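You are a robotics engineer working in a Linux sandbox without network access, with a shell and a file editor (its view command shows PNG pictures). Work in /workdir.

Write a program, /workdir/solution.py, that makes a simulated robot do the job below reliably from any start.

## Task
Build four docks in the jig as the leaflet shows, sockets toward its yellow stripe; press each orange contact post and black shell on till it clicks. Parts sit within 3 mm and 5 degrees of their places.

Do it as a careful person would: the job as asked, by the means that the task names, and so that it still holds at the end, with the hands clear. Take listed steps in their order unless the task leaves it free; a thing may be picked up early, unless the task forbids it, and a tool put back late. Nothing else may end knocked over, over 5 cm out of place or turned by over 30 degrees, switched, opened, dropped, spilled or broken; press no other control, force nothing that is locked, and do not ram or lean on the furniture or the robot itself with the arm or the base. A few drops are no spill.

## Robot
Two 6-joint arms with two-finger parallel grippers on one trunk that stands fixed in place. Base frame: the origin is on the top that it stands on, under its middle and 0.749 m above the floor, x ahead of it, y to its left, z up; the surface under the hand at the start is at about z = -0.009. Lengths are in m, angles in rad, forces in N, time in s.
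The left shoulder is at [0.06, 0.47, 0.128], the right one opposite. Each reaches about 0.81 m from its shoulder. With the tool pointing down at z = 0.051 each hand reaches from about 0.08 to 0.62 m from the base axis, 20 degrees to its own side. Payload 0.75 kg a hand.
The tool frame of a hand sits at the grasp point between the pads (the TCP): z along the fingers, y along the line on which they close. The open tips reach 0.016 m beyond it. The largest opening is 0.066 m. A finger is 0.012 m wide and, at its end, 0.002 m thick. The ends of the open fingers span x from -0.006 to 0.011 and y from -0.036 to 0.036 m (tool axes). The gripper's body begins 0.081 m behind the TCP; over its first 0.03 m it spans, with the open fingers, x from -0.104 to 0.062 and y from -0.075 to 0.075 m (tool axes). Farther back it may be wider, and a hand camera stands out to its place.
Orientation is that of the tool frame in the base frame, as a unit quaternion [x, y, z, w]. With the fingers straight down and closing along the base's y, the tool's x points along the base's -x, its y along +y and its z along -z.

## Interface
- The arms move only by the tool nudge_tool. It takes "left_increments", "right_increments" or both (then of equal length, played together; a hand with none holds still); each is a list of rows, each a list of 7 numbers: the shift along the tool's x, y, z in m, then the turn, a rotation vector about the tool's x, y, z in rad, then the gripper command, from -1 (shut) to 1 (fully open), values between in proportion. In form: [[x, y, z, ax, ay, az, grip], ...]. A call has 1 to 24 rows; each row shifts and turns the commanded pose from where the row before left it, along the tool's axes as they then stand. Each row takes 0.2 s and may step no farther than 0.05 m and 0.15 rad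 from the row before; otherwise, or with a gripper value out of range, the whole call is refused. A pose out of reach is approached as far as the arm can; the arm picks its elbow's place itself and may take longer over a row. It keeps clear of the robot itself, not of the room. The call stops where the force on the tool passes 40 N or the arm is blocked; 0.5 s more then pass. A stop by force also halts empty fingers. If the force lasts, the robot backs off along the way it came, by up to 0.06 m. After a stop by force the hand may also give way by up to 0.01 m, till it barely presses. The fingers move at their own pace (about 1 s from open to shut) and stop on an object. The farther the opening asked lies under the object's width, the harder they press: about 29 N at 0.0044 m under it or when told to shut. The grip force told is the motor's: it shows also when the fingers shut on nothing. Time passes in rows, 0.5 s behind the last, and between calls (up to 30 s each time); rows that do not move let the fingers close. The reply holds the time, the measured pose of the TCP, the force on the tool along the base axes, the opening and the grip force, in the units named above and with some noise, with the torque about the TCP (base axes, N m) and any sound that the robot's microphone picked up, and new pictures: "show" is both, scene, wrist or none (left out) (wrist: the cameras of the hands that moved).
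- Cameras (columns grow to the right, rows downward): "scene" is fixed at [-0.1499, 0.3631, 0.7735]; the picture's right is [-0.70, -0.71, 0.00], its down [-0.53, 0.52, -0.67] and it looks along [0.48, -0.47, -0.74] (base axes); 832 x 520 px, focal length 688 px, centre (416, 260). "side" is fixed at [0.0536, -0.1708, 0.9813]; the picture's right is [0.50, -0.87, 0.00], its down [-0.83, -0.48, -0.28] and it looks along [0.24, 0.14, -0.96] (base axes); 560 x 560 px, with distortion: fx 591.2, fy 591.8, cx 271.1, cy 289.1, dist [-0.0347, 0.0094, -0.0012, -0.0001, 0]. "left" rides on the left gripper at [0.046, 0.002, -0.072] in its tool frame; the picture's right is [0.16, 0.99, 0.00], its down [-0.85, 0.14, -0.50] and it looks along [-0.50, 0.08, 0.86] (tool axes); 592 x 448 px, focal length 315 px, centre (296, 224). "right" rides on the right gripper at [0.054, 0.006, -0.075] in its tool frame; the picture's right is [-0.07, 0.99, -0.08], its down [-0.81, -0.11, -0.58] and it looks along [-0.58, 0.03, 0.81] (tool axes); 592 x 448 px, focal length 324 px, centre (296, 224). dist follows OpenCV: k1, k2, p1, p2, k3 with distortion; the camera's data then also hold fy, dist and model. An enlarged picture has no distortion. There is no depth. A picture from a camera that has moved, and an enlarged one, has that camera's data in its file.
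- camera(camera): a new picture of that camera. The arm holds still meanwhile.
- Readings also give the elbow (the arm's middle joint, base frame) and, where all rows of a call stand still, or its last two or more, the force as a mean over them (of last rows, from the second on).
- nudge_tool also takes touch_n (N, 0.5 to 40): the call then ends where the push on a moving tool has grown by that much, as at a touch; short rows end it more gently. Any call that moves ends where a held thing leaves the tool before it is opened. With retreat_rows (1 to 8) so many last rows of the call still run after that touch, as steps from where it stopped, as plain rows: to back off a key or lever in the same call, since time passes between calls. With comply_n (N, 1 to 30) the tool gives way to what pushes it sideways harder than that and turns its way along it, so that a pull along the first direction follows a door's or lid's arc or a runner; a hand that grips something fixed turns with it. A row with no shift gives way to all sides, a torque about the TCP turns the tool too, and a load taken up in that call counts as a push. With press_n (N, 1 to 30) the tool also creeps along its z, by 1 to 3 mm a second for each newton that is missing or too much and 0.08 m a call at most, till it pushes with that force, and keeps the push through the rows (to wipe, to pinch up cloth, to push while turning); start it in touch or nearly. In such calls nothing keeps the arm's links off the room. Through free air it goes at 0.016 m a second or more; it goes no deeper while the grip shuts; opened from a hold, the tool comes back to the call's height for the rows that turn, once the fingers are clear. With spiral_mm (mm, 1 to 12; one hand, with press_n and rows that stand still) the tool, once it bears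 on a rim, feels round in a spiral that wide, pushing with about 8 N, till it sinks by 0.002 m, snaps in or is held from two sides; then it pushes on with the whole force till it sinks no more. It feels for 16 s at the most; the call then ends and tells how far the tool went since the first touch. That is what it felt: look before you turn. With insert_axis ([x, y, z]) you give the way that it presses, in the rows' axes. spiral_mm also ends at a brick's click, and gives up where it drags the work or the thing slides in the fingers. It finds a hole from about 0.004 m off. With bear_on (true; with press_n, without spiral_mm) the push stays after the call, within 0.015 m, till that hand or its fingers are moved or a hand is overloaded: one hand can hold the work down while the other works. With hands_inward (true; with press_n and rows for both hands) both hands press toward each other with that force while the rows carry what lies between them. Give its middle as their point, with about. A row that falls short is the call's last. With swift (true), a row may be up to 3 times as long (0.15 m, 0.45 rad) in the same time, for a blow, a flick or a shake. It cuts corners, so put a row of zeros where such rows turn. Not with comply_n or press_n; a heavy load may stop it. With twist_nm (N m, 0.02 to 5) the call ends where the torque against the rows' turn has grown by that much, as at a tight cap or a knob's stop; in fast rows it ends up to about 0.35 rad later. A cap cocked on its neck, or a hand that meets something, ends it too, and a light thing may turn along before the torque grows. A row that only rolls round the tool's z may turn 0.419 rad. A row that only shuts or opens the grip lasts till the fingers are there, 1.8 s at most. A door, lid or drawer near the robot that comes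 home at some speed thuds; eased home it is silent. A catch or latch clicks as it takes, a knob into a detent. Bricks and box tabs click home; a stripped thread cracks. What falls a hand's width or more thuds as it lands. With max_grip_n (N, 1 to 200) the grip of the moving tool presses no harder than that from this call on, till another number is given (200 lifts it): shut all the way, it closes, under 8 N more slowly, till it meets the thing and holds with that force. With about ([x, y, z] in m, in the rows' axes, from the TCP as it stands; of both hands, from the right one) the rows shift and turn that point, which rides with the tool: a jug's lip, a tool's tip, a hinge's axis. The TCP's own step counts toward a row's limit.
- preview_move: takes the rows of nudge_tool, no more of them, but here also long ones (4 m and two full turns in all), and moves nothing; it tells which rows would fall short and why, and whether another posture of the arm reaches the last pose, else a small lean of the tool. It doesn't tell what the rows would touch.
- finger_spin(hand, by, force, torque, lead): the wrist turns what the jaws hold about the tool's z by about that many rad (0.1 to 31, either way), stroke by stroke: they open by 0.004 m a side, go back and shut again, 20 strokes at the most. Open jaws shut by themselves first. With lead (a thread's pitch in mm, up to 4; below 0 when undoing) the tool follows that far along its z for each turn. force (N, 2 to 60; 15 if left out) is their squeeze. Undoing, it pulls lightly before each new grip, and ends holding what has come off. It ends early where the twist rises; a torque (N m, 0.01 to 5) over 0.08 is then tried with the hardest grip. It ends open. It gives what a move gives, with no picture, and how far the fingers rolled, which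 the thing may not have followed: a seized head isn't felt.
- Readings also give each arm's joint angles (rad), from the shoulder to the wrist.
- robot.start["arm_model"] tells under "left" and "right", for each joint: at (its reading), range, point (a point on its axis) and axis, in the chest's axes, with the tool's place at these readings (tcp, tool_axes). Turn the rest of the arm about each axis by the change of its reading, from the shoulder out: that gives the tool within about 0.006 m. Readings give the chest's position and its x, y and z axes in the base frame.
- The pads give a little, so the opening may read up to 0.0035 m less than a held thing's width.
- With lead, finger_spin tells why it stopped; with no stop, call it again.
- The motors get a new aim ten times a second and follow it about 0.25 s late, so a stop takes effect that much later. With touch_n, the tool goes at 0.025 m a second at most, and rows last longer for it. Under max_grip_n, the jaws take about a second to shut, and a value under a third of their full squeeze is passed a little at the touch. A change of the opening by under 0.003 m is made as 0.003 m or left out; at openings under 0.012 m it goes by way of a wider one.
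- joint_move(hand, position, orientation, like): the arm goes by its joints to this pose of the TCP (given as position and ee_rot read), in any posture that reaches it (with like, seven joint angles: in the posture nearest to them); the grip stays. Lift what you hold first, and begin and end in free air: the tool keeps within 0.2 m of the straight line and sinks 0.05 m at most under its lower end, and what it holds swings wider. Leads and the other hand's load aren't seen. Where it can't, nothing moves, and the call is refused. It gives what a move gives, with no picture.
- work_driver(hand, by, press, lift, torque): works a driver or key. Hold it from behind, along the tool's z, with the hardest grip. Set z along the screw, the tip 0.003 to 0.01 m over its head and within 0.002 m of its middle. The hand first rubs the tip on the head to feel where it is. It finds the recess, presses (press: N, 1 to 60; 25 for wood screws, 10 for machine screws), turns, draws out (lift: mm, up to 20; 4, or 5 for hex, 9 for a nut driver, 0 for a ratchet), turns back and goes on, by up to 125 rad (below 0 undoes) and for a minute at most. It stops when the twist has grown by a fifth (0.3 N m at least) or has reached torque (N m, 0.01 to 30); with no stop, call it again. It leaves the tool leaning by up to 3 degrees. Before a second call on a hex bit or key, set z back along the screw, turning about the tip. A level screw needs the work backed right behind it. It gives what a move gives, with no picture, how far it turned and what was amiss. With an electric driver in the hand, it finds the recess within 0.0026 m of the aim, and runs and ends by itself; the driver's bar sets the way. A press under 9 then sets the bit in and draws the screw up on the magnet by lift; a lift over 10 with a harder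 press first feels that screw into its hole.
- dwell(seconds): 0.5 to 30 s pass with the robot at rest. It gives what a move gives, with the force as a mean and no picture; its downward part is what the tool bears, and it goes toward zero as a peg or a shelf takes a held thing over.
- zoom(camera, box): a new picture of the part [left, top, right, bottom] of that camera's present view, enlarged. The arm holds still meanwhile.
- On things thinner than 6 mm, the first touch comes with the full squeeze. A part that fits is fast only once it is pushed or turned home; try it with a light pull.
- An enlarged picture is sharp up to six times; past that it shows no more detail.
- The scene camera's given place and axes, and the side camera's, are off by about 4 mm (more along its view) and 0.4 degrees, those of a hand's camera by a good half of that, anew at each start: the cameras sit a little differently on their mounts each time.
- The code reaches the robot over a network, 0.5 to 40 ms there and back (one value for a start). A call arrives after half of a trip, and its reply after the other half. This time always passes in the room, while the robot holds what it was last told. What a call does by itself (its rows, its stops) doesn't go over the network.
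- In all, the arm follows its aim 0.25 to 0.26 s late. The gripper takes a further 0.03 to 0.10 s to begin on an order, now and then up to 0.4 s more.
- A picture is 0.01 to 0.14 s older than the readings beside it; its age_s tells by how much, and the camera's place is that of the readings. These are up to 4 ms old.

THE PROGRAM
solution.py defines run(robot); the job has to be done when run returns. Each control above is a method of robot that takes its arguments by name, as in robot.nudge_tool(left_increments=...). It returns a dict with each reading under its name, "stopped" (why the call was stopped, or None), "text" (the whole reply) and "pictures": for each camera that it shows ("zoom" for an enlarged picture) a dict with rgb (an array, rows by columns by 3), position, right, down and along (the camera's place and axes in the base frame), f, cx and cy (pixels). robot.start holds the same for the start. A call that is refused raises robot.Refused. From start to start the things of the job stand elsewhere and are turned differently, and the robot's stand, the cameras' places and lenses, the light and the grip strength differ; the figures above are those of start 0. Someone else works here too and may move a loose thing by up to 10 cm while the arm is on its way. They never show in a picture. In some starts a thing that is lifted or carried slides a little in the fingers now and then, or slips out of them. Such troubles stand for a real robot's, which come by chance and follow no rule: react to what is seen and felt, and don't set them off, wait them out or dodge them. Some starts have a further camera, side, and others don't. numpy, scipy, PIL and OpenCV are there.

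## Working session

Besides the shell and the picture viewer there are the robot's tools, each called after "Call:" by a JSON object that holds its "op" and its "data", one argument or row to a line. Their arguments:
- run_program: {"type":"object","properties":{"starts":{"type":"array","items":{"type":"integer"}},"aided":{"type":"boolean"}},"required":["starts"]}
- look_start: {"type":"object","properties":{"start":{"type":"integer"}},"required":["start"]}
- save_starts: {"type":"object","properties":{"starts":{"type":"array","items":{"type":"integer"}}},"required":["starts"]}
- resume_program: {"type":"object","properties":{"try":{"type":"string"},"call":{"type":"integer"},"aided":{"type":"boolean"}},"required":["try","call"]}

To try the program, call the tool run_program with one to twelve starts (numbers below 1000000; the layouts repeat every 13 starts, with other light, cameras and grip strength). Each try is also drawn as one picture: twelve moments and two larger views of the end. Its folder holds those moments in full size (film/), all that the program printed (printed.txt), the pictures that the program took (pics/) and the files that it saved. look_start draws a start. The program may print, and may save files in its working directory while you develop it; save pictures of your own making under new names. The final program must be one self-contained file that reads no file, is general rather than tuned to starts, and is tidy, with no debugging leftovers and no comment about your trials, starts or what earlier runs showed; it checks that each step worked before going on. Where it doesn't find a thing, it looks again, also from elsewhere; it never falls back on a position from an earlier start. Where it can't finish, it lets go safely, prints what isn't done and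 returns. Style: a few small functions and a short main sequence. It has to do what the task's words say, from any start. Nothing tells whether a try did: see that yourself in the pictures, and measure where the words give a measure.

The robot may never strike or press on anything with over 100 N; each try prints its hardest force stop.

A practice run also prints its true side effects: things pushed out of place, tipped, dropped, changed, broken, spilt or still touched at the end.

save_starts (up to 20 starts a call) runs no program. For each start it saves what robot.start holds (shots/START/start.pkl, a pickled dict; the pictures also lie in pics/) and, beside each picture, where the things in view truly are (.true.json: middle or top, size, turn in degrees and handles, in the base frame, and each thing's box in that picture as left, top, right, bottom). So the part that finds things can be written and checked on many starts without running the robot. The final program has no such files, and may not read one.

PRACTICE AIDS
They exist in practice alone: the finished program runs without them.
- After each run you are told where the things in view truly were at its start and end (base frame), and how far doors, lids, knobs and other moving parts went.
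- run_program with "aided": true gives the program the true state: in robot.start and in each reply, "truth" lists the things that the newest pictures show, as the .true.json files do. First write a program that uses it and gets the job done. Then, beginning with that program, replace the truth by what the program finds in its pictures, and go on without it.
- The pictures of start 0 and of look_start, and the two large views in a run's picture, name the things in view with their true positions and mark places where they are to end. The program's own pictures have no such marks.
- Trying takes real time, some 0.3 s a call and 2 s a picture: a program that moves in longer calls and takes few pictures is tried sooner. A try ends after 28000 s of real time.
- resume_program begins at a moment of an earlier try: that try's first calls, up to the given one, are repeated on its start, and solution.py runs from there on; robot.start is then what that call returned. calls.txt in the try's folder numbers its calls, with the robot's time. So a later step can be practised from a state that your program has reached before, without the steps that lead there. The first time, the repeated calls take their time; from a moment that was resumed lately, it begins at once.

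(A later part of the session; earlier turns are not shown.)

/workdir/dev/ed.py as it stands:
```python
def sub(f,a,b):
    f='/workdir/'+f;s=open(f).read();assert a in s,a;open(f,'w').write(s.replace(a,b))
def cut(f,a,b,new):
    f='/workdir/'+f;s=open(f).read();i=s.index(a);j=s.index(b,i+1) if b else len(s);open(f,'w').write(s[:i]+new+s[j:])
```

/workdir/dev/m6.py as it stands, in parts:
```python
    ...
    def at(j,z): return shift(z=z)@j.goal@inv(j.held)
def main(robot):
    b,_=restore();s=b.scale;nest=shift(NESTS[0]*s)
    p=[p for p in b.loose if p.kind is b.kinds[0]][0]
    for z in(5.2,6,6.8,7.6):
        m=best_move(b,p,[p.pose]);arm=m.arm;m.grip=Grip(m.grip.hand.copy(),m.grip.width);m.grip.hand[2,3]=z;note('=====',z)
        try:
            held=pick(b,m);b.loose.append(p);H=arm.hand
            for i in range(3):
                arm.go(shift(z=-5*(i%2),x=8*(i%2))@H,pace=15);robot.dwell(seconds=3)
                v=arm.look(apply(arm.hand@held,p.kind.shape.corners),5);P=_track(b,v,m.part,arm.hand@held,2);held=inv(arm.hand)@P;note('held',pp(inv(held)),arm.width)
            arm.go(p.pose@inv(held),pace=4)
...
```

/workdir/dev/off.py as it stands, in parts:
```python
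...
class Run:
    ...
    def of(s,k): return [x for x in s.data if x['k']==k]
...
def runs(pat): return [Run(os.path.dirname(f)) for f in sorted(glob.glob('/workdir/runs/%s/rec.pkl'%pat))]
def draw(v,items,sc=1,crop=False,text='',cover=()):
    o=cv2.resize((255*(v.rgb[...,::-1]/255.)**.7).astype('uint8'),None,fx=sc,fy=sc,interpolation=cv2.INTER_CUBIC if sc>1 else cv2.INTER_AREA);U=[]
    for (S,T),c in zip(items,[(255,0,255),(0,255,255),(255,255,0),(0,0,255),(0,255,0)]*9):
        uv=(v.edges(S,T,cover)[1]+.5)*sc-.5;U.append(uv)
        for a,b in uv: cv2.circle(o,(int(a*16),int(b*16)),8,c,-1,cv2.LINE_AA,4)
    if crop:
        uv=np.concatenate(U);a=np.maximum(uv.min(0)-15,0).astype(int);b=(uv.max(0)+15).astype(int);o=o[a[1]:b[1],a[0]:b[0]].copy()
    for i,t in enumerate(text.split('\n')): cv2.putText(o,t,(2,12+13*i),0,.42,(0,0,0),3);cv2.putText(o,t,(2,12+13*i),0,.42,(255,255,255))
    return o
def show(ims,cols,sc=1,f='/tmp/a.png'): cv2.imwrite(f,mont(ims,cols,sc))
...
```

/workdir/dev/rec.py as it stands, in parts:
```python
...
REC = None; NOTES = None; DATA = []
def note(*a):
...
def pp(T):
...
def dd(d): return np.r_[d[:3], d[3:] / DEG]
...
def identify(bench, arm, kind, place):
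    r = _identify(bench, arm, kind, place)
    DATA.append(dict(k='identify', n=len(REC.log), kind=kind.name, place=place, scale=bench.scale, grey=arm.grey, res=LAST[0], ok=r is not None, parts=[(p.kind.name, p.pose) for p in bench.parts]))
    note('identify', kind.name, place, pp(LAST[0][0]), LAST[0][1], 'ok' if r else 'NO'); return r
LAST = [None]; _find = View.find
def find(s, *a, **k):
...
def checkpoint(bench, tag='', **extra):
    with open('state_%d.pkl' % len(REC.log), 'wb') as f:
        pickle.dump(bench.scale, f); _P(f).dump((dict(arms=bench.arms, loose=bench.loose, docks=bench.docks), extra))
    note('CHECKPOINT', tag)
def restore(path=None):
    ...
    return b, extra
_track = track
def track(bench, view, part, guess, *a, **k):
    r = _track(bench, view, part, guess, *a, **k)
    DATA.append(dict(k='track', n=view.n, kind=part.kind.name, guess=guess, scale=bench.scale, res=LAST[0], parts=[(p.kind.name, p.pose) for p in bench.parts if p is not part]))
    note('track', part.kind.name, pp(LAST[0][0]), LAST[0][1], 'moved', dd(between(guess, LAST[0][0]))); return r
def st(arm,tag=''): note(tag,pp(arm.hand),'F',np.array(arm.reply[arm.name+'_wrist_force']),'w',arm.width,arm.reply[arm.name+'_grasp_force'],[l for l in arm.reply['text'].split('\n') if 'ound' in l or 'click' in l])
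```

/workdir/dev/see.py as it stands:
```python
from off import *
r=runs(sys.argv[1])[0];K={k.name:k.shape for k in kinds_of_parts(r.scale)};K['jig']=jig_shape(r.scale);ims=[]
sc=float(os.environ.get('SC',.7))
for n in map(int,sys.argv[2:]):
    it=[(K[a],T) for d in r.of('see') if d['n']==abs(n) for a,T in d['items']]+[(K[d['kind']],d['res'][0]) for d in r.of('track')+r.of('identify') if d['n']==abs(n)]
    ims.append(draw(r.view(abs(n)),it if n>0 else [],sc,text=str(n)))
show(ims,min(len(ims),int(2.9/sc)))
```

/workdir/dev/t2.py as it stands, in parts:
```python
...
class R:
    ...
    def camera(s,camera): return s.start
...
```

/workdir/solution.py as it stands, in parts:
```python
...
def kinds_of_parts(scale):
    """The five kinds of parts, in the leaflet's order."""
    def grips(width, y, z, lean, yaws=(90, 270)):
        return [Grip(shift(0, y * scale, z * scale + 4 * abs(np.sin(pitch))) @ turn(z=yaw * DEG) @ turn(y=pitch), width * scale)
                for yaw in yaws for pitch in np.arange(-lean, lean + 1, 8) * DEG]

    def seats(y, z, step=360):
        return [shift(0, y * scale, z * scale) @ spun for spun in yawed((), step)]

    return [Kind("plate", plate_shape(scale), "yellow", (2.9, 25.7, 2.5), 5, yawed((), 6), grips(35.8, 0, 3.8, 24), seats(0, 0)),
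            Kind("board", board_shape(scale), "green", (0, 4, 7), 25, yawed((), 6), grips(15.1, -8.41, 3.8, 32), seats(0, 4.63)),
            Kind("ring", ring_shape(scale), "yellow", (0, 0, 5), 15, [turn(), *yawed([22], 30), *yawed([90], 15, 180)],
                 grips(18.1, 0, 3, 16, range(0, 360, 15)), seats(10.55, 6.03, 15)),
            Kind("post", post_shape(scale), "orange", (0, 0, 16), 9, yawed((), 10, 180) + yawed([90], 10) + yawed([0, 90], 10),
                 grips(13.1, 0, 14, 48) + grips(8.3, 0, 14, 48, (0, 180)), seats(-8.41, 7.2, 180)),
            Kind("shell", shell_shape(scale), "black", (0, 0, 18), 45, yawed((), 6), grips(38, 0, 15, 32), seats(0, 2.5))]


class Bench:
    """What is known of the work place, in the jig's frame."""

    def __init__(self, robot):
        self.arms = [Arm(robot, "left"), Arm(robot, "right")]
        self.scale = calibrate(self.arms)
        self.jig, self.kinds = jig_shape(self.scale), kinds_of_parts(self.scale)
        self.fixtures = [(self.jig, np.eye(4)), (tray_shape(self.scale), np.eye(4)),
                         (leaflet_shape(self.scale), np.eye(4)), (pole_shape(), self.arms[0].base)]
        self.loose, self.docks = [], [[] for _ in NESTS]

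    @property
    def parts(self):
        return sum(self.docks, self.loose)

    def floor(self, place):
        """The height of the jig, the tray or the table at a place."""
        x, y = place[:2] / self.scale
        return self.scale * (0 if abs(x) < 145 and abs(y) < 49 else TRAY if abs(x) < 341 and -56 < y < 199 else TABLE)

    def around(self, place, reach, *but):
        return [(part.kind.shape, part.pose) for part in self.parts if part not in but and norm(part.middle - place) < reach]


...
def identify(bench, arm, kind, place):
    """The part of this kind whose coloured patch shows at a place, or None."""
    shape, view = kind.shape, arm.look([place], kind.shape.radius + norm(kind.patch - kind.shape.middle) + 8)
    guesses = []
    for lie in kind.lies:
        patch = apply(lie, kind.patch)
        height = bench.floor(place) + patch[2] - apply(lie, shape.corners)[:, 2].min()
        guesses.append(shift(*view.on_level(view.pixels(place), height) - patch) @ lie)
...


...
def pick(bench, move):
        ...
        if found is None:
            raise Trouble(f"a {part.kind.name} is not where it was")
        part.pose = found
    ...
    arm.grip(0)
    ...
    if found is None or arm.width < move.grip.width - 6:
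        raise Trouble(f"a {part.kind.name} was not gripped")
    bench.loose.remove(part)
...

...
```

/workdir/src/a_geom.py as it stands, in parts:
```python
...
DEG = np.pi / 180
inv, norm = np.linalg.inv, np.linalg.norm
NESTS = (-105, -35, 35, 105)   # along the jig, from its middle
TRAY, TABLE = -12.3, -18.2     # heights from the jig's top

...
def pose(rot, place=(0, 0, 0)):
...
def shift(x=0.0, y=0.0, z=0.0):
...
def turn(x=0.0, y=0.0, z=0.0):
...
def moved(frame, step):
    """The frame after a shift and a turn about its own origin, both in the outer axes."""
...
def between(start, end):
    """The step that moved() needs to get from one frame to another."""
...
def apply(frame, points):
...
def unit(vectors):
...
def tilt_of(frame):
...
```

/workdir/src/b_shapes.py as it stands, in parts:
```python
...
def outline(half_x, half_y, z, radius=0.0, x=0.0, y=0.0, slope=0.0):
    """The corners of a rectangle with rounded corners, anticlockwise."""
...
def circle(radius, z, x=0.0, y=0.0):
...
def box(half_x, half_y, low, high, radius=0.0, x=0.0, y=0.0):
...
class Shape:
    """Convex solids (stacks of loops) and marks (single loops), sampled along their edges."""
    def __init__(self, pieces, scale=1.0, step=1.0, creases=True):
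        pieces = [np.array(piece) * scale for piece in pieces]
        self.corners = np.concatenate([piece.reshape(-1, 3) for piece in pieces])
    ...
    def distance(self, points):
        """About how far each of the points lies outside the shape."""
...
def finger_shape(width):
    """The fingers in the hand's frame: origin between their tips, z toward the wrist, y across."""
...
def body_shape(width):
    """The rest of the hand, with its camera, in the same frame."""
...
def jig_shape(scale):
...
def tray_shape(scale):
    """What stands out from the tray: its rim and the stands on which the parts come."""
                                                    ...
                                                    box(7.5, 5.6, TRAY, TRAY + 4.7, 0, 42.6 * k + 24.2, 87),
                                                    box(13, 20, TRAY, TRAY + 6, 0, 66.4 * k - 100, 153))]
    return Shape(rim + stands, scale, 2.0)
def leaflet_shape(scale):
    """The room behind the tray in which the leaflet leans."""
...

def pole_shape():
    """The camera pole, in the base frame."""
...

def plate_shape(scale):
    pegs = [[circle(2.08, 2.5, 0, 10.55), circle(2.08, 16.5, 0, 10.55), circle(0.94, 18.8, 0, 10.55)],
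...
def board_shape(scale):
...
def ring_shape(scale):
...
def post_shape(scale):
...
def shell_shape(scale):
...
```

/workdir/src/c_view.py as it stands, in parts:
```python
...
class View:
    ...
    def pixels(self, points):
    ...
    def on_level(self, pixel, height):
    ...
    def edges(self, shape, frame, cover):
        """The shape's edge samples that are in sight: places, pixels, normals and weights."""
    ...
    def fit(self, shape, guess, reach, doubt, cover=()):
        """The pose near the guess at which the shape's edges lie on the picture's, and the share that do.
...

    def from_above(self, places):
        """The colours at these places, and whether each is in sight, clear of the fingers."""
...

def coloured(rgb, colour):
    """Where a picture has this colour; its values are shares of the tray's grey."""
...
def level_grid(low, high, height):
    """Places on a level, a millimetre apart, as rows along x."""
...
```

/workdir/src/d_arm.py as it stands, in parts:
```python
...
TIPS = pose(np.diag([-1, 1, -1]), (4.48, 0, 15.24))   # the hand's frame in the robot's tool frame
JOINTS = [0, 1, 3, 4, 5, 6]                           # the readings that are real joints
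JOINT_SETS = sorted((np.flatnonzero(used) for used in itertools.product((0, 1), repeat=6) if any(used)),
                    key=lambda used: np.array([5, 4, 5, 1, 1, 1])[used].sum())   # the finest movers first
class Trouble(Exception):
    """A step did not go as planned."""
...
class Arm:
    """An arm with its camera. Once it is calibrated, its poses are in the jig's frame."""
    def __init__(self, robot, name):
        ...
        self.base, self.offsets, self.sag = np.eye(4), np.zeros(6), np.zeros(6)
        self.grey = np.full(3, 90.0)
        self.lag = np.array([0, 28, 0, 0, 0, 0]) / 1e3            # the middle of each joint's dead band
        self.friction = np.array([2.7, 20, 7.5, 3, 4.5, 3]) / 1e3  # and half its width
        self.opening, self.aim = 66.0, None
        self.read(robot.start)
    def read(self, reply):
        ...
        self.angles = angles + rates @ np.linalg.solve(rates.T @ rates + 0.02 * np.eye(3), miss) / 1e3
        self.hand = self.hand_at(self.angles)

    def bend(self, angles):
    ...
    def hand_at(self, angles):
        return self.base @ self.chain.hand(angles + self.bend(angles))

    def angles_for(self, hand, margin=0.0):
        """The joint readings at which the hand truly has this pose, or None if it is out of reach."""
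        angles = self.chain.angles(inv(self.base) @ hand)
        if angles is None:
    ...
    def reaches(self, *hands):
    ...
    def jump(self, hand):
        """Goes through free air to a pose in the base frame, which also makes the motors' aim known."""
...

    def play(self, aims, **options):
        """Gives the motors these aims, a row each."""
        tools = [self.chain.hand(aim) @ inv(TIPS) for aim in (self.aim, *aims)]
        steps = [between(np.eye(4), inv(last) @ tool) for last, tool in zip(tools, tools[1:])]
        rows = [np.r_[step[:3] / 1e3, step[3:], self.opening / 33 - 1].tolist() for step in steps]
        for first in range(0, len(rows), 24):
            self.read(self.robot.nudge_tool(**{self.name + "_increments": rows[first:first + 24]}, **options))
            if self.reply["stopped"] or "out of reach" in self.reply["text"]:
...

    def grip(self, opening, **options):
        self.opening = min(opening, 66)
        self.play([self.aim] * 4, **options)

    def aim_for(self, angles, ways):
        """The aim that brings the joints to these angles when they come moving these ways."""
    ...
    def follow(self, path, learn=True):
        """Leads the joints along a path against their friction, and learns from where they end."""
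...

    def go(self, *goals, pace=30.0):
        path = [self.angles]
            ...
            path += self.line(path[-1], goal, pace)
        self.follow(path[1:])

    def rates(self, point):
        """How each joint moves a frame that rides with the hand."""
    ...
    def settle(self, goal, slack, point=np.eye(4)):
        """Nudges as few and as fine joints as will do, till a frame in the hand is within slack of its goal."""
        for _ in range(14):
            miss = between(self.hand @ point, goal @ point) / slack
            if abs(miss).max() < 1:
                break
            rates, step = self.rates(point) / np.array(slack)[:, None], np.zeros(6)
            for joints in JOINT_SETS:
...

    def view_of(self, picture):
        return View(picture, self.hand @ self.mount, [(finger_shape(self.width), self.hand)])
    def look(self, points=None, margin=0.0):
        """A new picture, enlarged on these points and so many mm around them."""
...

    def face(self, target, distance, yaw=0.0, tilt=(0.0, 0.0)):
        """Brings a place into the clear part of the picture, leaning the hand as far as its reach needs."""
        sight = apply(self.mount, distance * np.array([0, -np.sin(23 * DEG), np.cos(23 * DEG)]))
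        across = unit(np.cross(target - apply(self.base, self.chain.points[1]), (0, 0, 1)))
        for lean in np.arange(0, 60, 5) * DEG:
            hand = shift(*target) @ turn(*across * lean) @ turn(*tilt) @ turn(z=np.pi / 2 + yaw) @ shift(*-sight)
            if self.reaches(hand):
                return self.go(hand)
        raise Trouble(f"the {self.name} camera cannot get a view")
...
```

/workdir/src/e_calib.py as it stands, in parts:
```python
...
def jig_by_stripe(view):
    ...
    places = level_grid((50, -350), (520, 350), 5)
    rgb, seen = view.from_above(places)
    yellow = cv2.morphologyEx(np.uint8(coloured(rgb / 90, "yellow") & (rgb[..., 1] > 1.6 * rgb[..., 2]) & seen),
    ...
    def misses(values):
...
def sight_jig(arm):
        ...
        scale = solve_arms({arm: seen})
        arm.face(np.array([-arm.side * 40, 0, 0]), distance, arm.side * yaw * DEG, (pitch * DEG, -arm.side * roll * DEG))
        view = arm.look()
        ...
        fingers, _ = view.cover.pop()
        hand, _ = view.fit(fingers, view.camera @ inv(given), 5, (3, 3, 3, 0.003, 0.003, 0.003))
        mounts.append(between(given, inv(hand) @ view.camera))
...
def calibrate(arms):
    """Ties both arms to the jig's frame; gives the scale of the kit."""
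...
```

```bash
cd /workdir/dev && python - <<'E'
from ed import *
sub('src/a_geom.py','-12.3, -18.2','-13.7, -19.7')
f='src/b_shapes.py'
sub(f,"        pieces = [np.array(piece) * scale for piece in pieces]","        self.pieces = pieces = [np.array(piece) * scale for piece in pieces]")
sub(f,"66.4 * k - 100, 153","68.4 * k - 101.4, 153")
cut(f,"def pole_shape","def plate_shape",'''def robot_shape(arms):
    """The pole and the arms' feet, in the base frame."""
    pole = [[circle(radius, z) for z in (-20, top)] for radius, top in ((58, 45), (38, 110), (22, 600))]
    feet = [piece for x, y, _ in (arm.chain.points[1] for arm in arms)
            for piece in (box(104, 104, -20, 15, 0, x, y), [circle(88, z, x, y) for z in (0, 90)])]
    return Shape(pole + feet, step=10)


''')
f='src/c_view.py'
cut(f,"    def from_above","def coloured",'''    def shows(self, places):
        """Whether each of the places is in the picture's upper part and clear of the fingers."""
        clear = np.zeros(self.size[::-1], np.uint8)
        clear[1:self.size[1] * 5 // 9, 1:-1] = 1
        fingers, hand = self.cover[0]
        for finger in fingers.pieces:
            blot(clear, self.pixels(apply(hand, finger.reshape(-1, 3))), 10)
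        columns, rows = np.moveaxis(np.clip(self.pixels(places), 0, self.size - 1).astype(int), -1, 0)
        return clear[rows, columns] > 0

    def colours(self, places):
        return np.float32(cv2.remap(self.rgb, np.float32(self.pixels(places)), None, cv2.INTER_LINEAR))


def blot(mask, corners, margin):
    """Clears a mask within these corners and a margin around them."""
    hull = cv2.convexHull(np.int32(corners + 0.5))
    cv2.polylines(cv2.fillConvexPoly(mask, hull, 0), [hull], True, 0, 2 * margin)


''')
f='src/e_calib.py'
sub(f,"rgb, seen = view.from_above(places)","rgb, seen = view.colours(places), view.shows(places)")
sub(f,"hand, _ = view.fit(fingers, view.camera @ inv(given), 5, (3, 3, 3, 0.003, 0.003, 0.003))",
"""guesses = [view.camera @ shift(z=farther) @ inv(given) for farther in (0, -3, 3, -6, 6)]
        hand, _ = view.find(fingers, guesses, 7, (3, 3, 3, 0.003, 0.003, 0.003))""")
f='src/d_arm.py'
sub(f,"JOINT_SETS =","STIFFNESS = np.array([43, 265, 200, 10, 37, 10])      # of each joint, in N m per rad\nJOINT_SETS =")
sub(f,"        self.grey = np.full(3, 90.0)\n","        self.trim = np.eye(4)                                      # a correction that holds near the present pose\n        self.grey = np.full(3, 90.0)                               # the tray's colour in this camera\n")
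sub(f,"self.opening, self.aim = 66.0, None","self.opening, self.aim, self.clicked = 66.0, None, False")
sub(f,"        self.hand = self.hand_at(self.angles)\n",'''        self.clicked |= any(sound in str(reply.get("heard")) for sound in ("snap", "click"))

    @property
    def hand(self):
        return self.hand_at(self.angles)
''')
sub(f,"return self.base @ self.chain.hand(","return self.trim @ self.base @ self.chain.hand(")
sub(f,"self.chain.angles(inv(self.base) @ hand)","self.chain.angles(inv(self.trim @ self.base) @ hand)")
sub(f,"""        tools = [self.chain.hand(aim) @ inv(TIPS) for aim in (self.aim, *aims)]
""","""        aims = [row for last, aim in zip([self.aim, *aims], aims)
                for row in np.linspace(last, aim, 2 + int(abs(aim - last) @ (13, 13, 11, 7, 7, 7)))[1:]]
        tools = [self.chain.hand(aim) @ inv(TIPS) for aim in (self.aim, *aims)]
""")
sub(f,'a row each."""','in rows that are short enough."""')
sub(f,"""    def grip(self, opening, **options):
        self.opening = min(opening, 66)
        self.play([self.aim] * 4, **options)""","""    def grip(self, opening):
        self.opening = opening
        self.play([self.aim] * 4)""")
sub(f,"def play(self, aims, **options)","def play(self, aims)");sub(f,"24]}, **options))","24]}))")
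sub(f,"def go(self, *goals, pace=30.0):","def go(self, *goals, pace=30.0, learn=True):");sub(f,"self.follow(path[1:])","self.follow(path[1:], learn)")
sub(f,"""        for _ in range(14):
            miss = between(self.hand @ point, goal @ point) / slack
            if abs(miss).max() < 1:
                break
""","""        misses = []
        for _ in range(12):
            miss = between(self.hand @ point, goal @ point) / slack
            misses.append(miss)
            if abs(miss).max() < 1 or (len(misses) > 3 and np.max(misses[-4:], 0)[2] < -1):
                break
""")
sub(f,"    def view_of(",'''    def push(self, force):
        """Bears straight down with about so many N from where the hand is; 0 lets the arm go slack."""
        levers = -self.rates(np.eye(4))[2] / 1e3
        aim = self.aim_for(self.angles, np.clip(force * levers, -1, 1)) + force * levers / STIFFNESS
        self.play([*np.linspace(self.aim, aim, 4)[1:], aim])

    def view_of(''')
sub(f,'''    def face(self, target, distance, yaw=0.0, tilt=(0.0, 0.0)):
        """Brings a place into the clear part of the picture, leaning the hand as far as its reach needs."""''','''    def facing(self, target, distance, yaw=0.0, tilt=(0.0, 0.0)):
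        """The pose that has a place in the clear part of the picture, leaning as far as the arm's reach needs."""''')
sub(f,"                return self.go(hand)","                return hand")
sub(f,"for lean in np.arange(0, 60, 5) * DEG:","for lean in np.array(sorted(range(-20, 60, 5), key=abs)) * DEG:")
sub('src/e_calib.py',"arm.face(np.array([-arm.side * 40, 0, 0]), distance, arm.side * yaw * DEG, (pitch * DEG, -arm.side * roll * DEG))","arm.go(arm.facing((-arm.side * 40, 0, 0), distance, arm.side * yaw * DEG, (pitch * DEG, -arm.side * roll * DEG)))")
E
cd ..; cat > src/f_bench.py <<'E'


# ---------------------------------------------------------------- the parts

@dataclass(eq=False)
class Grip:
    hand: np.ndarray   # in the part's frame
    width: float
    cost: float


@dataclass(eq=False)
class Kind:
    name: str
    shape: Shape
    colour: str     # it is spotted by a patch of this colour,
    patch: tuple    # which has this place on it
    breadth: int    # and about this breadth
    lies: list      # the ways in which it may lie
    grips: list     # the ways in which it may be held
    seats: list     # its poses in a nest, which are all as good
    lead: float     # how far above its seat it begins to engage
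    aim: float      # how well it must be lined up by then
    on: int = 0     # the part of the dock that it goes on
    clicks: bool = False


@dataclass(eq=False)
class Part:
    kind: Kind
    pose: np.ndarray

    @property
    def middle(self):
        return apply(self.pose, self.kind.shape.middle)

    @property
    def corners(self):
        return apply(self.pose, self.kind.shape.corners)


def yawed(tilt, step, span=360):
    return [turn(z=yaw * DEG) @ turn(*np.multiply(tilt, DEG)) for yaw in range(0, span, step)]


def kinds_of_parts(scale):
    """The five kinds of parts, in the leaflet's order."""
    def grips(width, y, z, lean, yaws=(90, 270), cost=0.0):
        return [Grip(shift(0, y * scale, z * scale + 4 * abs(np.sin(pitch))) @ turn(z=yaw * DEG) @ turn(y=pitch), width * scale, cost)
                for yaw in yaws for pitch in np.arange(-lean, lean + 1, 8) * DEG]

    def seats(y, z, step=360):
        return [shift(0, y * scale, z * scale) @ spun for spun in yawed((), step)]

    by_the_ends = [Grip(shift(z=15 * scale) @ spun @ turn(x=side * 90 * DEG) @ shift(z=-1), 30 * scale, 5.0)
                   for spun in yawed((), 90) for side in (1, -1)]
    return [Kind("plate", plate_shape(scale), "yellow", (2.9, 25.7, 2.5), 5, lies=yawed((), 6),
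                 grips=grips(35.8, 0, 4, 24), seats=seats(0, 0), lead=2.4, aim=0.4),
            Kind("board", board_shape(scale), "green", (0, 4, 7), 25, lies=yawed((), 6),
                 grips=grips(15.1, -8.41, 4, 32), seats=seats(0, 5.3), lead=13.6, aim=0.7),
            Kind("ring", ring_shape(scale), "yellow", (0, 0, 5), 15, lies=[turn(), *yawed([22], 30), *yawed([90], 15, 180)],
                 grips=grips(18.1, 0, 2.8, 48, range(0, 360, 15)), seats=seats(10.55, 6.7, 15), lead=12.2, aim=0.6),
            Kind("post", post_shape(scale), "orange", (0, 0, 16), 9, lies=yawed((), 10, 180) + yawed([90], 10) + yawed([0, 90], 10),
                 grips=grips(13.1, 0, 14, 48) + grips(8.3, 0, 15, 48, (0, 180), 3.0) + by_the_ends,
                 seats=seats(-8.41, 7.9, 180), lead=7.2, aim=0.35, on=1, clicks=True),
            Kind("shell", shell_shape(scale), "black", (0, 0, 18), 45, lies=yawed((), 6),
                 grips=grips(39, 0, 15, 32), seats=seats(0, 2.5), lead=7.0, aim=0.4, clicks=True)]


class Bench:
    """What is known of the work place, in the jig's frame."""

    def __init__(self, robot):
        self.arms = [Arm(robot, "left"), Arm(robot, "right")]
        self.scale = calibrate(self.arms)
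        self.jig, self.kinds = jig_shape(self.scale), kinds_of_parts(self.scale)
        self.tray, self.leaflet, self.robot = tray_shape(self.scale), leaflet_shape(self.scale), robot_shape(self.arms)
        self.nests = [shift(x * self.scale) for x in NESTS]
        self.loose, self.docks, self.busy = [], [[] for _ in NESTS], None

    @property
    def parts(self):
        return sum(self.docks, self.loose)

    @property
    def fixtures(self):
        return [(self.robot, self.arms[0].base), *((shape, np.eye(4)) for shape in (self.leaflet, self.tray, self.jig))]

    def floor(self, place):
        """The height of the jig, the tray or the table at a place."""
        x, y = np.divide(place[:2], self.scale)
        return self.scale * (0 if abs(x) < 145 and abs(y) < 49 else TRAY if abs(x) < 341 and -56 < y < 199 else TABLE)

    def around(self, place, reach, *but):
        return [(part.kind.shape, part.pose) for part in self.parts if part not in but and norm(part.middle - place) < reach]

    def nearer_arm(self, place):
        return self.arms[int(apply(inv(self.arms[0].base), (*place[:2], 0))[1] < 0)]

    def travel(self, arm, goal, hanging=0.0):
        """Brings a hand to a pose, clear over what stands on the way, once the other hand has made room."""
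        if self.busy not in (None, arm):
            self.park()
        self.busy, arm.trim = arm, np.eye(4)
        ends = [arm.hand, goal]
        way = np.linspace(*(end[:2, 3] for end in ends), 30)
        reach = 80 + 170 * max(map(tilt_of, ends))
        tops = [part.corners[:, 2].max() for part in self.parts if norm(way - part.middle[:2], axis=1).min() < reach]
        level = max([3, *tops]) + hanging + 15
        arm.go(*(shift(z=level - end[2, 3]) @ end for end in ends if end[2, 3] < level - 3), goal, pace=20)

    def park(self):
        if self.busy:
            self.travel(self.busy, self.busy.base @ self.busy.rest())
            self.busy.jump(self.busy.rest())
            self.busy = None


# ---------------------------------------------------------------- finding the parts

def next_patch(bench, places, mask, eye, kind, tried):
    """The likeliest place in a mask of its colour for one more part of this kind, or None."""
    low, mask = places[0, 0], np.uint8(mask)
    feet = [np.minimum(apply(bench.arms[0].base, piece.reshape(-1, 3)), (1e3, 1e3, 0.6 * eye[2])) for piece in bench.robot.pieces]
    for corners in (outline(145, 6, 0, y=44.6) * bench.scale, *feet, *(part.corners for part in bench.parts)):
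        blot(mask, (eye + (corners - eye) * (low[2] - eye[2]) / (corners[:, 2:] - eye[2]) - low)[:, :2], 2)
    _, labels, stats, _ = cv2.connectedComponentsWithStats(mask)
    mask[stats[labels, cv2.CC_STAT_AREA] > 1200 + 8 * kind.breadth ** 2] = 0
    share = cv2.GaussianBlur(cv2.blur(np.float32(mask), (kind.breadth,) * 2), (0, 0), kind.breadth / 5)
    share = np.pad(share[40:-40, 40:-40], 40) * (places[..., 1] < 215 * bench.scale)
    for place in tried:
        cv2.circle(share, np.int32(place - low)[:2].tolist(), max(12, kind.breadth // 2), 0, -1)
    return places[np.unravel_index(share.argmax(), share.shape)] if share.max() > 0.45 else None


def identify(bench, arm, kind, place):
    """The part of this kind whose coloured patch shows at a place, or None."""
    shape, view = kind.shape, arm.look([place], kind.shape.radius + norm(kind.patch - kind.shape.middle) + 10)
    guesses = []
    for lie in kind.lies:
        patch = apply(lie, kind.patch)
        height = bench.floor(place) + patch[2] - apply(lie, shape.corners)[:, 2].min()
        guesses.append(shift(*view.on_level(view.pixels(place), height) - patch) @ lie)
    found, score = view.find(shape, guesses, 0.4 * shape.radius, (10, 10, 6, 0.2, 0.2, 0.2), bench.around(place, 90), 6)
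    return Part(kind, found) if score > (0.62 if kind.colour == "black" else 0.76) else None


def scan(bench, arm, target, distance, reach, yaw=0.0):
    """Looks anew at the loose parts within reach of a place."""
    target, arm.opening = np.r_[target[:2], TRAY], 66
    bench.travel(arm, arm.facing(target, distance, yaw))
    view, tray = arm.look(), level_grid((-320, 60), (320, 180), TRAY)
    if view.shows(tray).mean() > 0.1:
        arm.grey = np.median(view.colours(tray)[view.shows(tray)], 0)
    bench.loose = [part for part in bench.loose
                   if abs(part.middle - target)[:2].max() > reach - part.kind.shape.radius or not view.shows(part.corners).all()]
    for kind in bench.kinds[::-1]:
        places, tried = level_grid(target - reach - 40, target + reach + 40, TRAY + kind.patch[2]), []
        mask = coloured(view.colours(places) / arm.grey, kind.colour) & view.shows(places)
        while len(tried) < 8 and (place := next_patch(bench, places, mask, view.camera[:3, 3], kind, tried)) is not None:
            tried.append(place)
            part = identify(bench, arm, kind, place)
            if part and view.shows(part.corners).mean() > 0.8:
                same = [other for other in bench.parts if other.kind is kind and norm(other.middle - part.middle) < 0.5 * kind.shape.radius + 2]
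                bench.loose += [] if same else [part]


def survey(bench, kinds, yaws=(0, 50, -50)):
    """Looks over the bench, if need be from several sides, till all parts of these kinds are known."""
    likely, rest = [(80, 110), (255, 115), (255, 10)], [(200, -90), (70, -90), (75, 10), (390, 20), (380, 130), (170, 170), (0, 170)]
    for yaw, places, arm in itertools.product(yaws, (likely, rest), bench.arms):
        for x, y in places:
            if all(sum(part.kind is kind for part in bench.parts) >= len(NESTS) for kind in kinds):
                return
            scan(bench, arm, np.array([-arm.side * x, y]) * bench.scale, 290, 135, arm.side * yaw * DEG)
E
cat > src/g_plan.py <<'E'


# ---------------------------------------------------------------- planning

@dataclass(eq=False)
class Move:
    cost: float
    arm: Arm
    part: Part
    grip: Grip
    goal: np.ndarray
    openings: tuple   # of the fingers, to take it and to let it go


@functools.cache
def hand_shapes(opening):
    return finger_shape(opening), body_shape(opening)


def gap(one, one_at, other, other_at):
    """About how far apart two shapes are; 30 stands for any more."""
    gaps = [30.0]
    for solid, wires, relative in ((one, other, inv(one_at) @ other_at), (other, one, inv(other_at) @ one_at)):
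        points = apply(relative, wires.points)
        near = ((points > solid.corners.min(0) - 20) & (points < solid.corners.max(0) + 20)).all(1)
        if near.any():
            gaps.append(solid.distance(points[near]).min())
    return min(gaps)


def crowding(bench, part, hand, opening):
    """How near the hand comes to anything but the part: a cost that is about 10 when it touches."""
    fingers, body = hand_shapes(round(opening))
    things = bench.fixtures + bench.around(hand[:3, 3], 90 + 200 * tilt_of(hand), part)
    lowest = min(apply(hand, body.corners), key=lambda corner: corner[2])
    gaps = [gap(fingers, hand, *thing) for thing in things] + [gap(body, hand, *thing) / 3 for thing in things]
    return 10 * np.exp(-np.r_[gaps, (lowest[2] - bench.floor(lowest)) / 3] / 1.2).sum()


def roomiest(bench, part, width, hand):
    """The cost of the best opening around this width at a pose of the hand, and that opening."""
    best = np.inf, width
    for spare in (14, 9, 5):
        if 50 / spare ** 2 < best[0]:
            best = min(best, (50 / spare ** 2 + crowding(bench, part, hand, width + spare), width + spare))
    return best


def strain(arm, hand):
    """How awkward a pose is for an arm, as a cost."""
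    if not arm.reaches(hand, shift(z=95 - hand[2, 3]) @ hand):
        return np.inf
    angles = arm.angles_for(hand)
    return 3 * tilt_of(hand) + 0.3 * (1 - hand[1, 0]) + 2 * np.exp((0.27 - angles[2]) / 0.4) + 0.5 * abs(angles[3])


class Planner:
    """Finds how a part can be brought to a nest, if need be by setting it down on the way."""

    def __init__(self, bench, part, nest):
        self.bench, self.part, self.nest, self.known = bench, part, nest, {}
        self.set_goals([(bench.nests[nest] @ seat, 0.0) for seat in part.kind.seats], 25 * DEG)

    def recall(self, function, *details):
        """The function's value, worked out once for each pose, which is the last of its details."""
        key = (function, *details[:-1], (details[-1].round(2) + 0.0).tobytes())
        if key not in self.known:
            self.known[key] = function(*details)
        return self.known[key]

    def holds(self, at, lean):
        """The ways to hold the part at a pose, with a first part of their cost."""
        ground = apply(at, self.part.kind.shape.corners)[:, 2].min()
        for grip in self.part.kind.grips:
            hand = at @ grip.hand
            if hand[2, 2] > np.cos(lean):
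                scrape = ground - apply(hand, outline(5, grip.width / 2 + 6, 0))[:, 2].min()
                for arm in self.bench.arms:
                    cost = grip.cost + np.exp(min(scrape / 0.6, 9)) + self.recall(strain, arm, hand)
                    if cost < 30:
                        yield cost, arm, grip

    def set_goals(self, goals, lean):
        """Takes the poses to aim for, each with the cost that is still to come from there."""
        self.ends = {}
        for goal, onward in goals:
            for cost, arm, grip in self.holds(goal, lean):
                self.ends.setdefault((arm, grip), []).append((onward + cost, goal))

    def move_from(self, start, limit=80.0):
        """The cheapest move from a pose to any of the goals, or None."""
        options = [(first + second + norm((goal - start)[:2, 3]) / 300, arm, grip, goal)
                   for first, arm, grip in self.holds(start, 52 * DEG) for second, goal in self.ends.get((arm, grip), ())]
        best = None
        for cost, arm, grip, goal in sorted(options, key=lambda option: option[0]):
            if cost > limit:
                break
            costs, openings = zip(*(self.recall(roomiest, self.bench, self.part, grip.width, at @ grip.hand) for at in (start, goal)))
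            if cost + sum(costs) < limit:
                limit = cost + sum(costs)
                best = Move(limit, arm, self.part, grip, goal, openings)
        return best

    def free_spots(self):
        """Level places with room for the part, the most central first."""
        bench, shape = self.bench, self.part.kind.shape
        room = Shape([[circle(shape.radius - 2, z) for z in (3, 40)]], step=3)
        places = [(x, 0) for nest, x in enumerate(NESTS) if nest != self.nest]
        places += [(side * x, y) for side in (1, -1) for x, y in ((190, 0), (255, 20), (205, 110), (60, -100), (150, -100), (65, 113))]
        spots = [shift(*place, bench.floor(place)) for place in np.multiply(places, bench.scale)]
        return sorted((spot for spot in spots if all(gap(room, spot, *thing) > 0.5 for thing in bench.fixtures)
                       and all(gap(room, spot, *thing) > 8 for thing in bench.around(spot[:3, 3], 100, self.part))
                       and norm((spot - bench.arms[0].base)[:2, 3]) > 165),
                      key=lambda spot: abs((inv(bench.arms[0].base) @ spot)[1, 3]))

    def add_stop(self, lie):
        """Makes the goals poses on free spots, lying so, from which the present goals can be reached."""
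        shape = self.part.kind.shape
        lie = shift(*-np.r_[apply(lie, shape.middle)[:2], apply(lie, shape.corners)[:, 2].min()]) @ lie
        stops = [spot @ spun @ lie for spot in self.free_spots()[:6] for spun in yawed((), 45 if tilt_of(self.part.pose) > 0.7 else 180)]
        self.set_goals([(stop, move.cost + 3) for stop in stops if (move := self.move_from(stop, 40))], 52 * DEG)


def flattened(frame):
    """The frame tipped onto its nearest face."""
    up = frame[:3, abs(frame[2, :3]).argmax()]
    return pose(Rotation.align_vectors([(0, 0, 1)], [up * np.sign(up[2])])[0].as_matrix()) @ frame


def plan(bench, parts, nest):
    """The next move that brings one of these parts toward a nest."""
    planners, best = [Planner(bench, part, nest) for part in parts], None
    for stops in range(3):
        for planner in planners:
            if stops:
                planner.add_stop(np.eye(4) if stops == 1 else flattened(planner.part.pose))
            best = planner.move_from(planner.part.pose, best.cost if best else 80) or best
        if best and best.cost < 10 + 7 * stops:
            break
    if not best:
        raise Trouble(f"no {parts[0].kind.name} can be brought to nest {nest + 1}")
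    return best
E
cat > src/h_hand.py <<'E'


# ---------------------------------------------------------------- handling

LOOSE, LEVEL = (5, 5, 5, 0.15, 0.15, 0.15), (2, 2, 2, 0.004, 0.004, 0.03)   # doubts about a pose


def track(bench, view, part, reach, doubt=LOOSE, cover=(), turns=((0, 0, 0),)):
    """Finds a part near where it is thought to be; tells whether it is there."""
    cover = [*cover, *bench.around(part.middle, 110, part)]
    guesses = [shift(*part.middle + (0, 0, z)) @ turn(*by) @ shift(*-part.middle) @ part.pose for by in turns for z in (0, -reach / 2, reach / 2)]
    found, score = view.find(part.kind.shape, guesses, reach, doubt, cover, 2)
    if score > 0.6:
        part.pose = found
    return score > 0.6


def sight_nest(bench, arm, view, nest, cover=()):
    """Corrects the arm, and a picture that it took of a nest, by where the jig shows in it."""
    cover = [*cover, *bench.around(bench.nests[nest][:3, 3], 120)]
    site, score = view.find(bench.jig, [shift(z=z) for z in (0, -3, 3)], 6, (5, 5, 5, 0.004, 0.004, 0.02), cover, 2)
    if score < 0.7:
        raise Trouble("the jig is not where it was")
    arm.trim, view.camera = inv(site) @ arm.trim, inv(site) @ view.camera
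    view.cover = [(shape, inv(site) @ place) for shape, place in view.cover]


class Hold:
    """A part on its way in a hand."""

    def __init__(self, bench, move):
        self.bench, self.move, self.arm, self.part = bench, move, move.arm, move.part
        self.goal, self.held = move.goal, inv(move.grip.hand)

    def pick(self):
        """Takes the part, steering by the camera."""
        bench, arm, part, grip = self.bench, self.arm, self.part, self.move.grip
        clear = max(4, apply(self.held, part.kind.shape.corners)[:, 2].max())
        bench.travel(arm, part.pose @ grip.hand @ shift(z=clear + 22))
        arm.grip(self.move.openings[0])
        for above, slack in ((clear + 4, (0.9, 0.9, 2)), (0, (0.9, 0.9, 0.9))):
            if not track(bench, arm.look(part.corners, 12), part, 8):
                raise Trouble(f"a {part.kind.name} is not where it was")
            arm.go(part.pose @ grip.hand @ shift(z=above + 0.7), pace=4)
            arm.settle(part.pose @ grip.hand @ shift(z=above), (*slack, 0.025, 0.025, 0.025))
        if norm((arm.hand - part.pose @ grip.hand)[:3, 3]) > 3.5:
            raise Trouble(f"the fingers did not get round a {part.kind.name}")
        arm.grip(0)
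        if abs(arm.width + 1.5 - grip.width) > 2 + 0.15 * grip.width:
            arm.grip(self.move.openings[0])
            raise Trouble(f"a {part.kind.name} was not gripped")
        self.held = inv(arm.hand) @ part.pose
        self.held = shift(y=-apply(self.held, grip.hand[:3, 3])[1]) @ self.held
        bench.loose.remove(part)
        arm.go(shift(z=12) @ arm.hand, pace=4)
        self.see()

    def see(self):
        """Measures how the part sits in the fingers; gives the picture, which shows the goal too if that is near."""
        arm, part = self.arm, self.part
        part.pose = arm.hand @ self.held
        goal = self.goal if norm((self.goal - part.pose)[:2, 3]) < 20 else part.pose
        view = arm.look(np.r_[part.corners, apply(goal, part.kind.shape.corners)], 25)
        swings = [arm.hand[:3, 1] * by * DEG for by in (0, -8, 8, -16, 16)]
        if not (track(self.bench, view, part, 5, turns=swings) and arm.width > 0.5 * self.move.grip.width):
            raise Trouble(f"a {part.kind.name} has slipped")
        self.held = inv(arm.hand) @ part.pose
        return view

    def over(self, height):
        """The hand's pose with the part so far above its goal."""
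        return shift(z=height) @ self.goal @ inv(self.held)

    def carry(self, height):
        hanging = max(hand[2, 3] - apply(hand @ self.held, self.part.kind.shape.corners)[:, 2].min() for hand in (self.arm.hand, self.over(0)))
        self.bench.travel(self.arm, self.over(height), hanging)

    def let_go(self):
        arm = self.arm
        arm.push(0)
        self.part.pose = arm.hand @ self.held
        arm.grip(self.move.openings[1])
        self.bench.loose.append(self.part)
        arm.go(shift(z=self.part.corners[:, 2].max() + 18 - arm.hand[2, 3]) @ arm.hand, pace=4)

    def set_down(self):
        """Lowers the part at its goal till it bears on something, and lets it go."""
        arm = self.arm
        self.carry(12)
        self.see()
        arm.settle(self.over(8), (2, 2, 2, 0.015, 0.015, 0.04), self.held)
        for depth in (3, 6, 9):
            arm.go(self.over(-depth), pace=2, learn=False)
            if (arm.hand - self.over(-depth))[2, 3] > 2.5:
                break
        self.let_go()

    def miss(self, nest):
        """Looks at the part and at what it goes on; gives how far it is from its seat."""
        bench, kind = self.bench, self.part.kind
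        view = self.see()
        sight_nest(bench, self.arm, view, nest, [(kind.shape, self.part.pose)])
        self.part.pose = self.arm.hand @ self.held
        if bench.docks[nest]:
            base = bench.docks[nest][kind.on]
            track(bench, view, base, 1.5, LEVEL, [(kind.shape, self.part.pose)])
            self.goal = flattened(base.pose) @ inv(bench.nests[nest] @ base.kind.seats[0]) @ self.move.goal
        return between(self.goal, self.part.pose)

    def line_up(self, nest, height, aim):
        slack = np.array([aim, aim, 1.2, 0.02, 0.02, 0.012])
        self.arm.go(self.over(height), pace=4)
        for _ in range(6):
            if (abs(self.miss(nest) - (0, 0, height, 0, 0, 0)) < slack * (1, 1, 1.5, 1.5, 1.5, 1.5)).all():
                break
            self.arm.settle(self.over(height), slack, self.held)

    def press(self):
        """Bears down harder and harder till the part clicks."""
        for force in range(6, 40, 3):
            if not self.arm.clicked:
                self.arm.push(force)

    def seat(self, nest):
        """Brings the part into its seat, presses it home if it is one that clicks, and lets it go."""
        arm, kind = self.arm, self.part.kind
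        top = max([kind.lead, *(part.corners[:, 2].max() - self.goal[2, 3] for part in self.bench.docks[nest])])
        self.carry(top + 10)
        self.miss(nest)
        arm.clicked = False
        if top > kind.lead + 10:
            self.line_up(nest, top - 10, 1.0)
        for _ in range(7):
            self.line_up(nest, kind.lead + 2.2, kind.aim)
            arm.go(self.over(-2), pace=2, learn=False)
            if self.miss(nest)[2] < 0.45 * min(kind.lead, 7) or arm.clicked:
                break
        else:
            raise Trouble(f"a {kind.name} does not go into its seat")
        if kind.clicks:
            self.press()
        self.let_go()


# ---------------------------------------------------------------- the job

def in_seat(bench, part, nest):
    """Whether a part lies flat in its place in a nest."""
    shape = part.kind.shape
    offs = min((part.corners - apply(bench.nests[nest] @ seat, shape.corners) for seat in part.kind.seats), key=norm)
    return norm(offs.mean(0)[:2]) < 2.6 and abs(offs[:, 2]).max() < (1.4 if part.kind is bench.kinds[0] else 2.2)


def inspect(bench, arm, nest):
    """Looks at a nest; what is not in its seat there, and all on top of that, counts as loose again."""
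    dock = bench.docks[nest]
    view = arm.look(np.concatenate([part.corners for part in dock]), 15)
    sight_nest(bench, arm, view, nest)
    for part in dock[-1:] if len(dock) == len(bench.kinds) else dock[::-1]:
        seen = track(bench, view, part, 2, (3, 3, 3, 0.03, 0.03, 0.05))
        if not in_seat(bench, part, nest) if seen else part is dock[-1]:
            bench.loose += dock[dock.index(part):]
            del dock[dock.index(part):]
            raise Trouble(f"a {part.kind.name} is not in its seat")


def choose(bench, kind, nest):
    """Plans the next move, after a close look at the part that it takes and at what lies beside that."""
    for look_closely in (True, False):
        if not any(part.kind is kind for part in bench.loose):
            survey(bench, [kind])
        parts = [part for part in bench.loose if part.kind is kind]
        if not parts:
            raise Trouble(f"no {kind.name} was found")
        move = plan(bench, [part for part in parts if bench.floor(part.middle) == 0] or parts, nest)
        if look_closely:
            scan(bench, move.arm, move.part.middle, 200, 35 + kind.shape.radius)
    return move


def recover(bench, hold):
    """Puts back what is still held, lifts the hand clear and looks at what lies under it."""
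    arm = hold.arm
    if arm.opening == 0 and arm.width > 4:
        hold.goal = hold.origin
        hold.set_down()
    place = arm.hand[:3, 3]
    arm.go(shift(z=max(10, 55 - place[2])) @ arm.hand, pace=5)
    arm.jump(arm.chain.hand(arm.angles))
    if hold.part in bench.loose:
        bench.loose.remove(hold.part)
    scan(bench, arm, place, 250, 120)


def add_part(bench, kind, nest):
    """One move toward having a part of this kind in a nest."""
    hold = Hold(bench, choose(bench, kind, nest))
    hold.origin = hold.part.pose
    try:
        if kind.clicks or not in_seat(bench, hold.part, nest):
            hold.pick()
            if not in_seat(bench, Part(kind, hold.goal), nest):
                return hold.set_down()
            hold.seat(nest)
            if kind.clicks and not hold.arm.clicked:
                raise Trouble(f"a {kind.name} did not click")
        bench.loose.remove(hold.part)
        bench.docks[nest].append(hold.part)
        inspect(bench, hold.arm, nest)
    except Trouble as trouble:
        print(f"Nest {nest + 1}: {trouble}; trying again.")
        recover(bench, hold)


def build_dock(bench, nest):
    dock = bench.docks[nest]
    for _ in range(16):
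        if len(dock) < len(bench.kinds):
            add_part(bench, bench.kinds[len(dock)], nest)


def run(robot):
    bench = Bench(robot)
    survey(bench, bench.kinds, yaws=(0,))
    work(bench)


def work(bench):
    middle = inv(bench.arms[0].base)
    for nest in [0, *sorted((1, 2, 3), key=lambda nest: -abs((middle @ bench.nests[nest])[1, 3]))]:
        build_dock(bench, nest)
    bench.park()
E
cd dev; python - <<'E'
from ed import *
sub('src/g_plan.py',"    return pose(Rotation.align_vectors([(0, 0, 1)], [up * np.sign(up[2])])[0].as_matrix()) @ frame","    return moved(frame, np.r_[0, 0, 0, unit(np.cross(up * up[2], (0, 0, 1))) * np.arccos(min(1, abs(up[2])))])")
f='dev/rec.py'
cut(f,"_track = track",None,'''_track = track
def track(bench, view, part, *a, **k):
    guess = part.pose; r = _track(bench, view, part, *a, **k)
    DATA.append(dict(k='track', n=view.n, kind=part.kind.name, guess=guess, scale=bench.scale, res=LAST[0], cam=view.camera, args=(a[:2], k.get('turns')), parts=[(p.kind.name, p.pose) for p in bench.parts if p is not part and norm(p.middle - part.middle) < 110]))
    if not QUIET or not r: note('  track', part.kind.name, pp(LAST[0][0]), LAST[0][1], 'moved', ds(between(guess, LAST[0][0])))
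    SC.append(LAST[0][1]); return r
QUIET = False; SC = []
def ds(d): return '[%.2f %.2f %.2f|%.1f %.1f %.1f]' % tuple(dd(d))
def fz(arm): return 'F(%.0f %.0f %.0f)' % tuple(arm.reply[arm.name + '_wrist_force'])
_sight_nest = sight_nest
def sight_nest(bench, arm, view, nest, cover=()):
    cam = view.camera
    try: _sight_nest(bench, arm, view, nest, cover)
    finally:
        SC.append(LAST[0][1]); DATA.append(dict(k='track', n=view.n, kind='jig', res=LAST[0], cam=cam))
        if not QUIET: note('  jig', pp(LAST[0][0]), LAST[0][1])
_miss = Hold.miss
def miss(s, nest):
    global QUIET
    QUIET = True; SC.clear(); h = s.held
    try: r = _miss(s, nest)
    finally: QUIET = False
    N = s.bench.nests[nest]
    note('  miss', ds(r), 'sc', *SC, 'goal', ds(between(s.move.goal, s.goal)), 'trim', ds(between(N, s.arm.trim @ N)), 'slid %.1f' % norm((h - s.held)[:3, 3]), fz(s.arm))
    DATA.append(dict(k='miss', n=len(REC.log), kind=s.part.kind.name, miss=r, h=s.arm.name, hand=s.arm.hand, q=s.arm.angles)); return r
Hold.miss = miss
_push = Arm.push
def push(s, force):
    H = s.hand; _push(s, force); note('  push', force, fz(s), ds(between(H, s.hand)), s.reply.get('heard') or '')
Arm.push = push
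_plan = plan
def plan(bench, parts, nest):
    t = time.process_time(); m = _plan(bench, parts, nest)
    note('PLAN', m.part.kind.name, 'nest', nest, m.cost, m.arm.name, pp(m.part.pose), 'grip', pp(m.grip.hand), 'to', pp(m.goal), 'spare %.0f %.0f' % tuple(np.subtract(m.openings, m.grip.width)), 'cpu %.1f' % (time.process_time() - t), 'lag', (m.arm.lag * 1e3).round()); return m
_add_part = add_part
def add_part(bench, kind, nest):
    checkpoint(bench, '%s nest %d %s' % (kind.name, nest, [sum(p.kind is k for p in bench.parts) for k in bench.kinds]))
    if os.path.exists('/workdir/dev/STOP'): raise RuntimeError('stop file')
    return _add_part(bench, kind, nest)
_print = print
def print(*a, **k):
    if 'file' not in k and NOTES: _print('[%d] PRINT' % len(REC.log), *a, file=NOTES, flush=True)
    _print(*a, **k)
''')
sub(f,"docks=bench.docks)","docks=bench.docks, busy=bench.busy)")
sub(f,"note('identify', kind.name, place, pp","note('  identify', kind.name, pp")
open('mr.py','w').write("def main(robot):\n    work(restore()[0])\n")
open('see.py','w').write('''from off import *
r=runs(sys.argv[1])[0];K={k.name:k.shape for k in kinds_of_parts(r.scale)};K['jig']=jig_shape(r.scale);ims=[]
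sc=float(os.environ.get('SC',.7))
for n in map(int,sys.argv[2:]):
    v=r.view(abs(n));it=[(K[d['kind']],v.camera@inv(d.get('cam',v.camera))@d['res'][0]) for d in r.of('track')+r.of('identify') if d['n']==abs(n)]
    ims.append(draw(v,it if n>0 else [],sc,text=str(n)))
show(ims,min(len(ims),int(2.9/sc)))
''')
sub('dev/off.py',"v.edges(S,T,cover)[1]+.5","v.edges(S,T,[*cover,*[i for i in items if i[0] is not S and i[0].radius<100]])[1]+.5")
E
cd ..; dev/build.sh rec
```

```text
1343 solution.py
```

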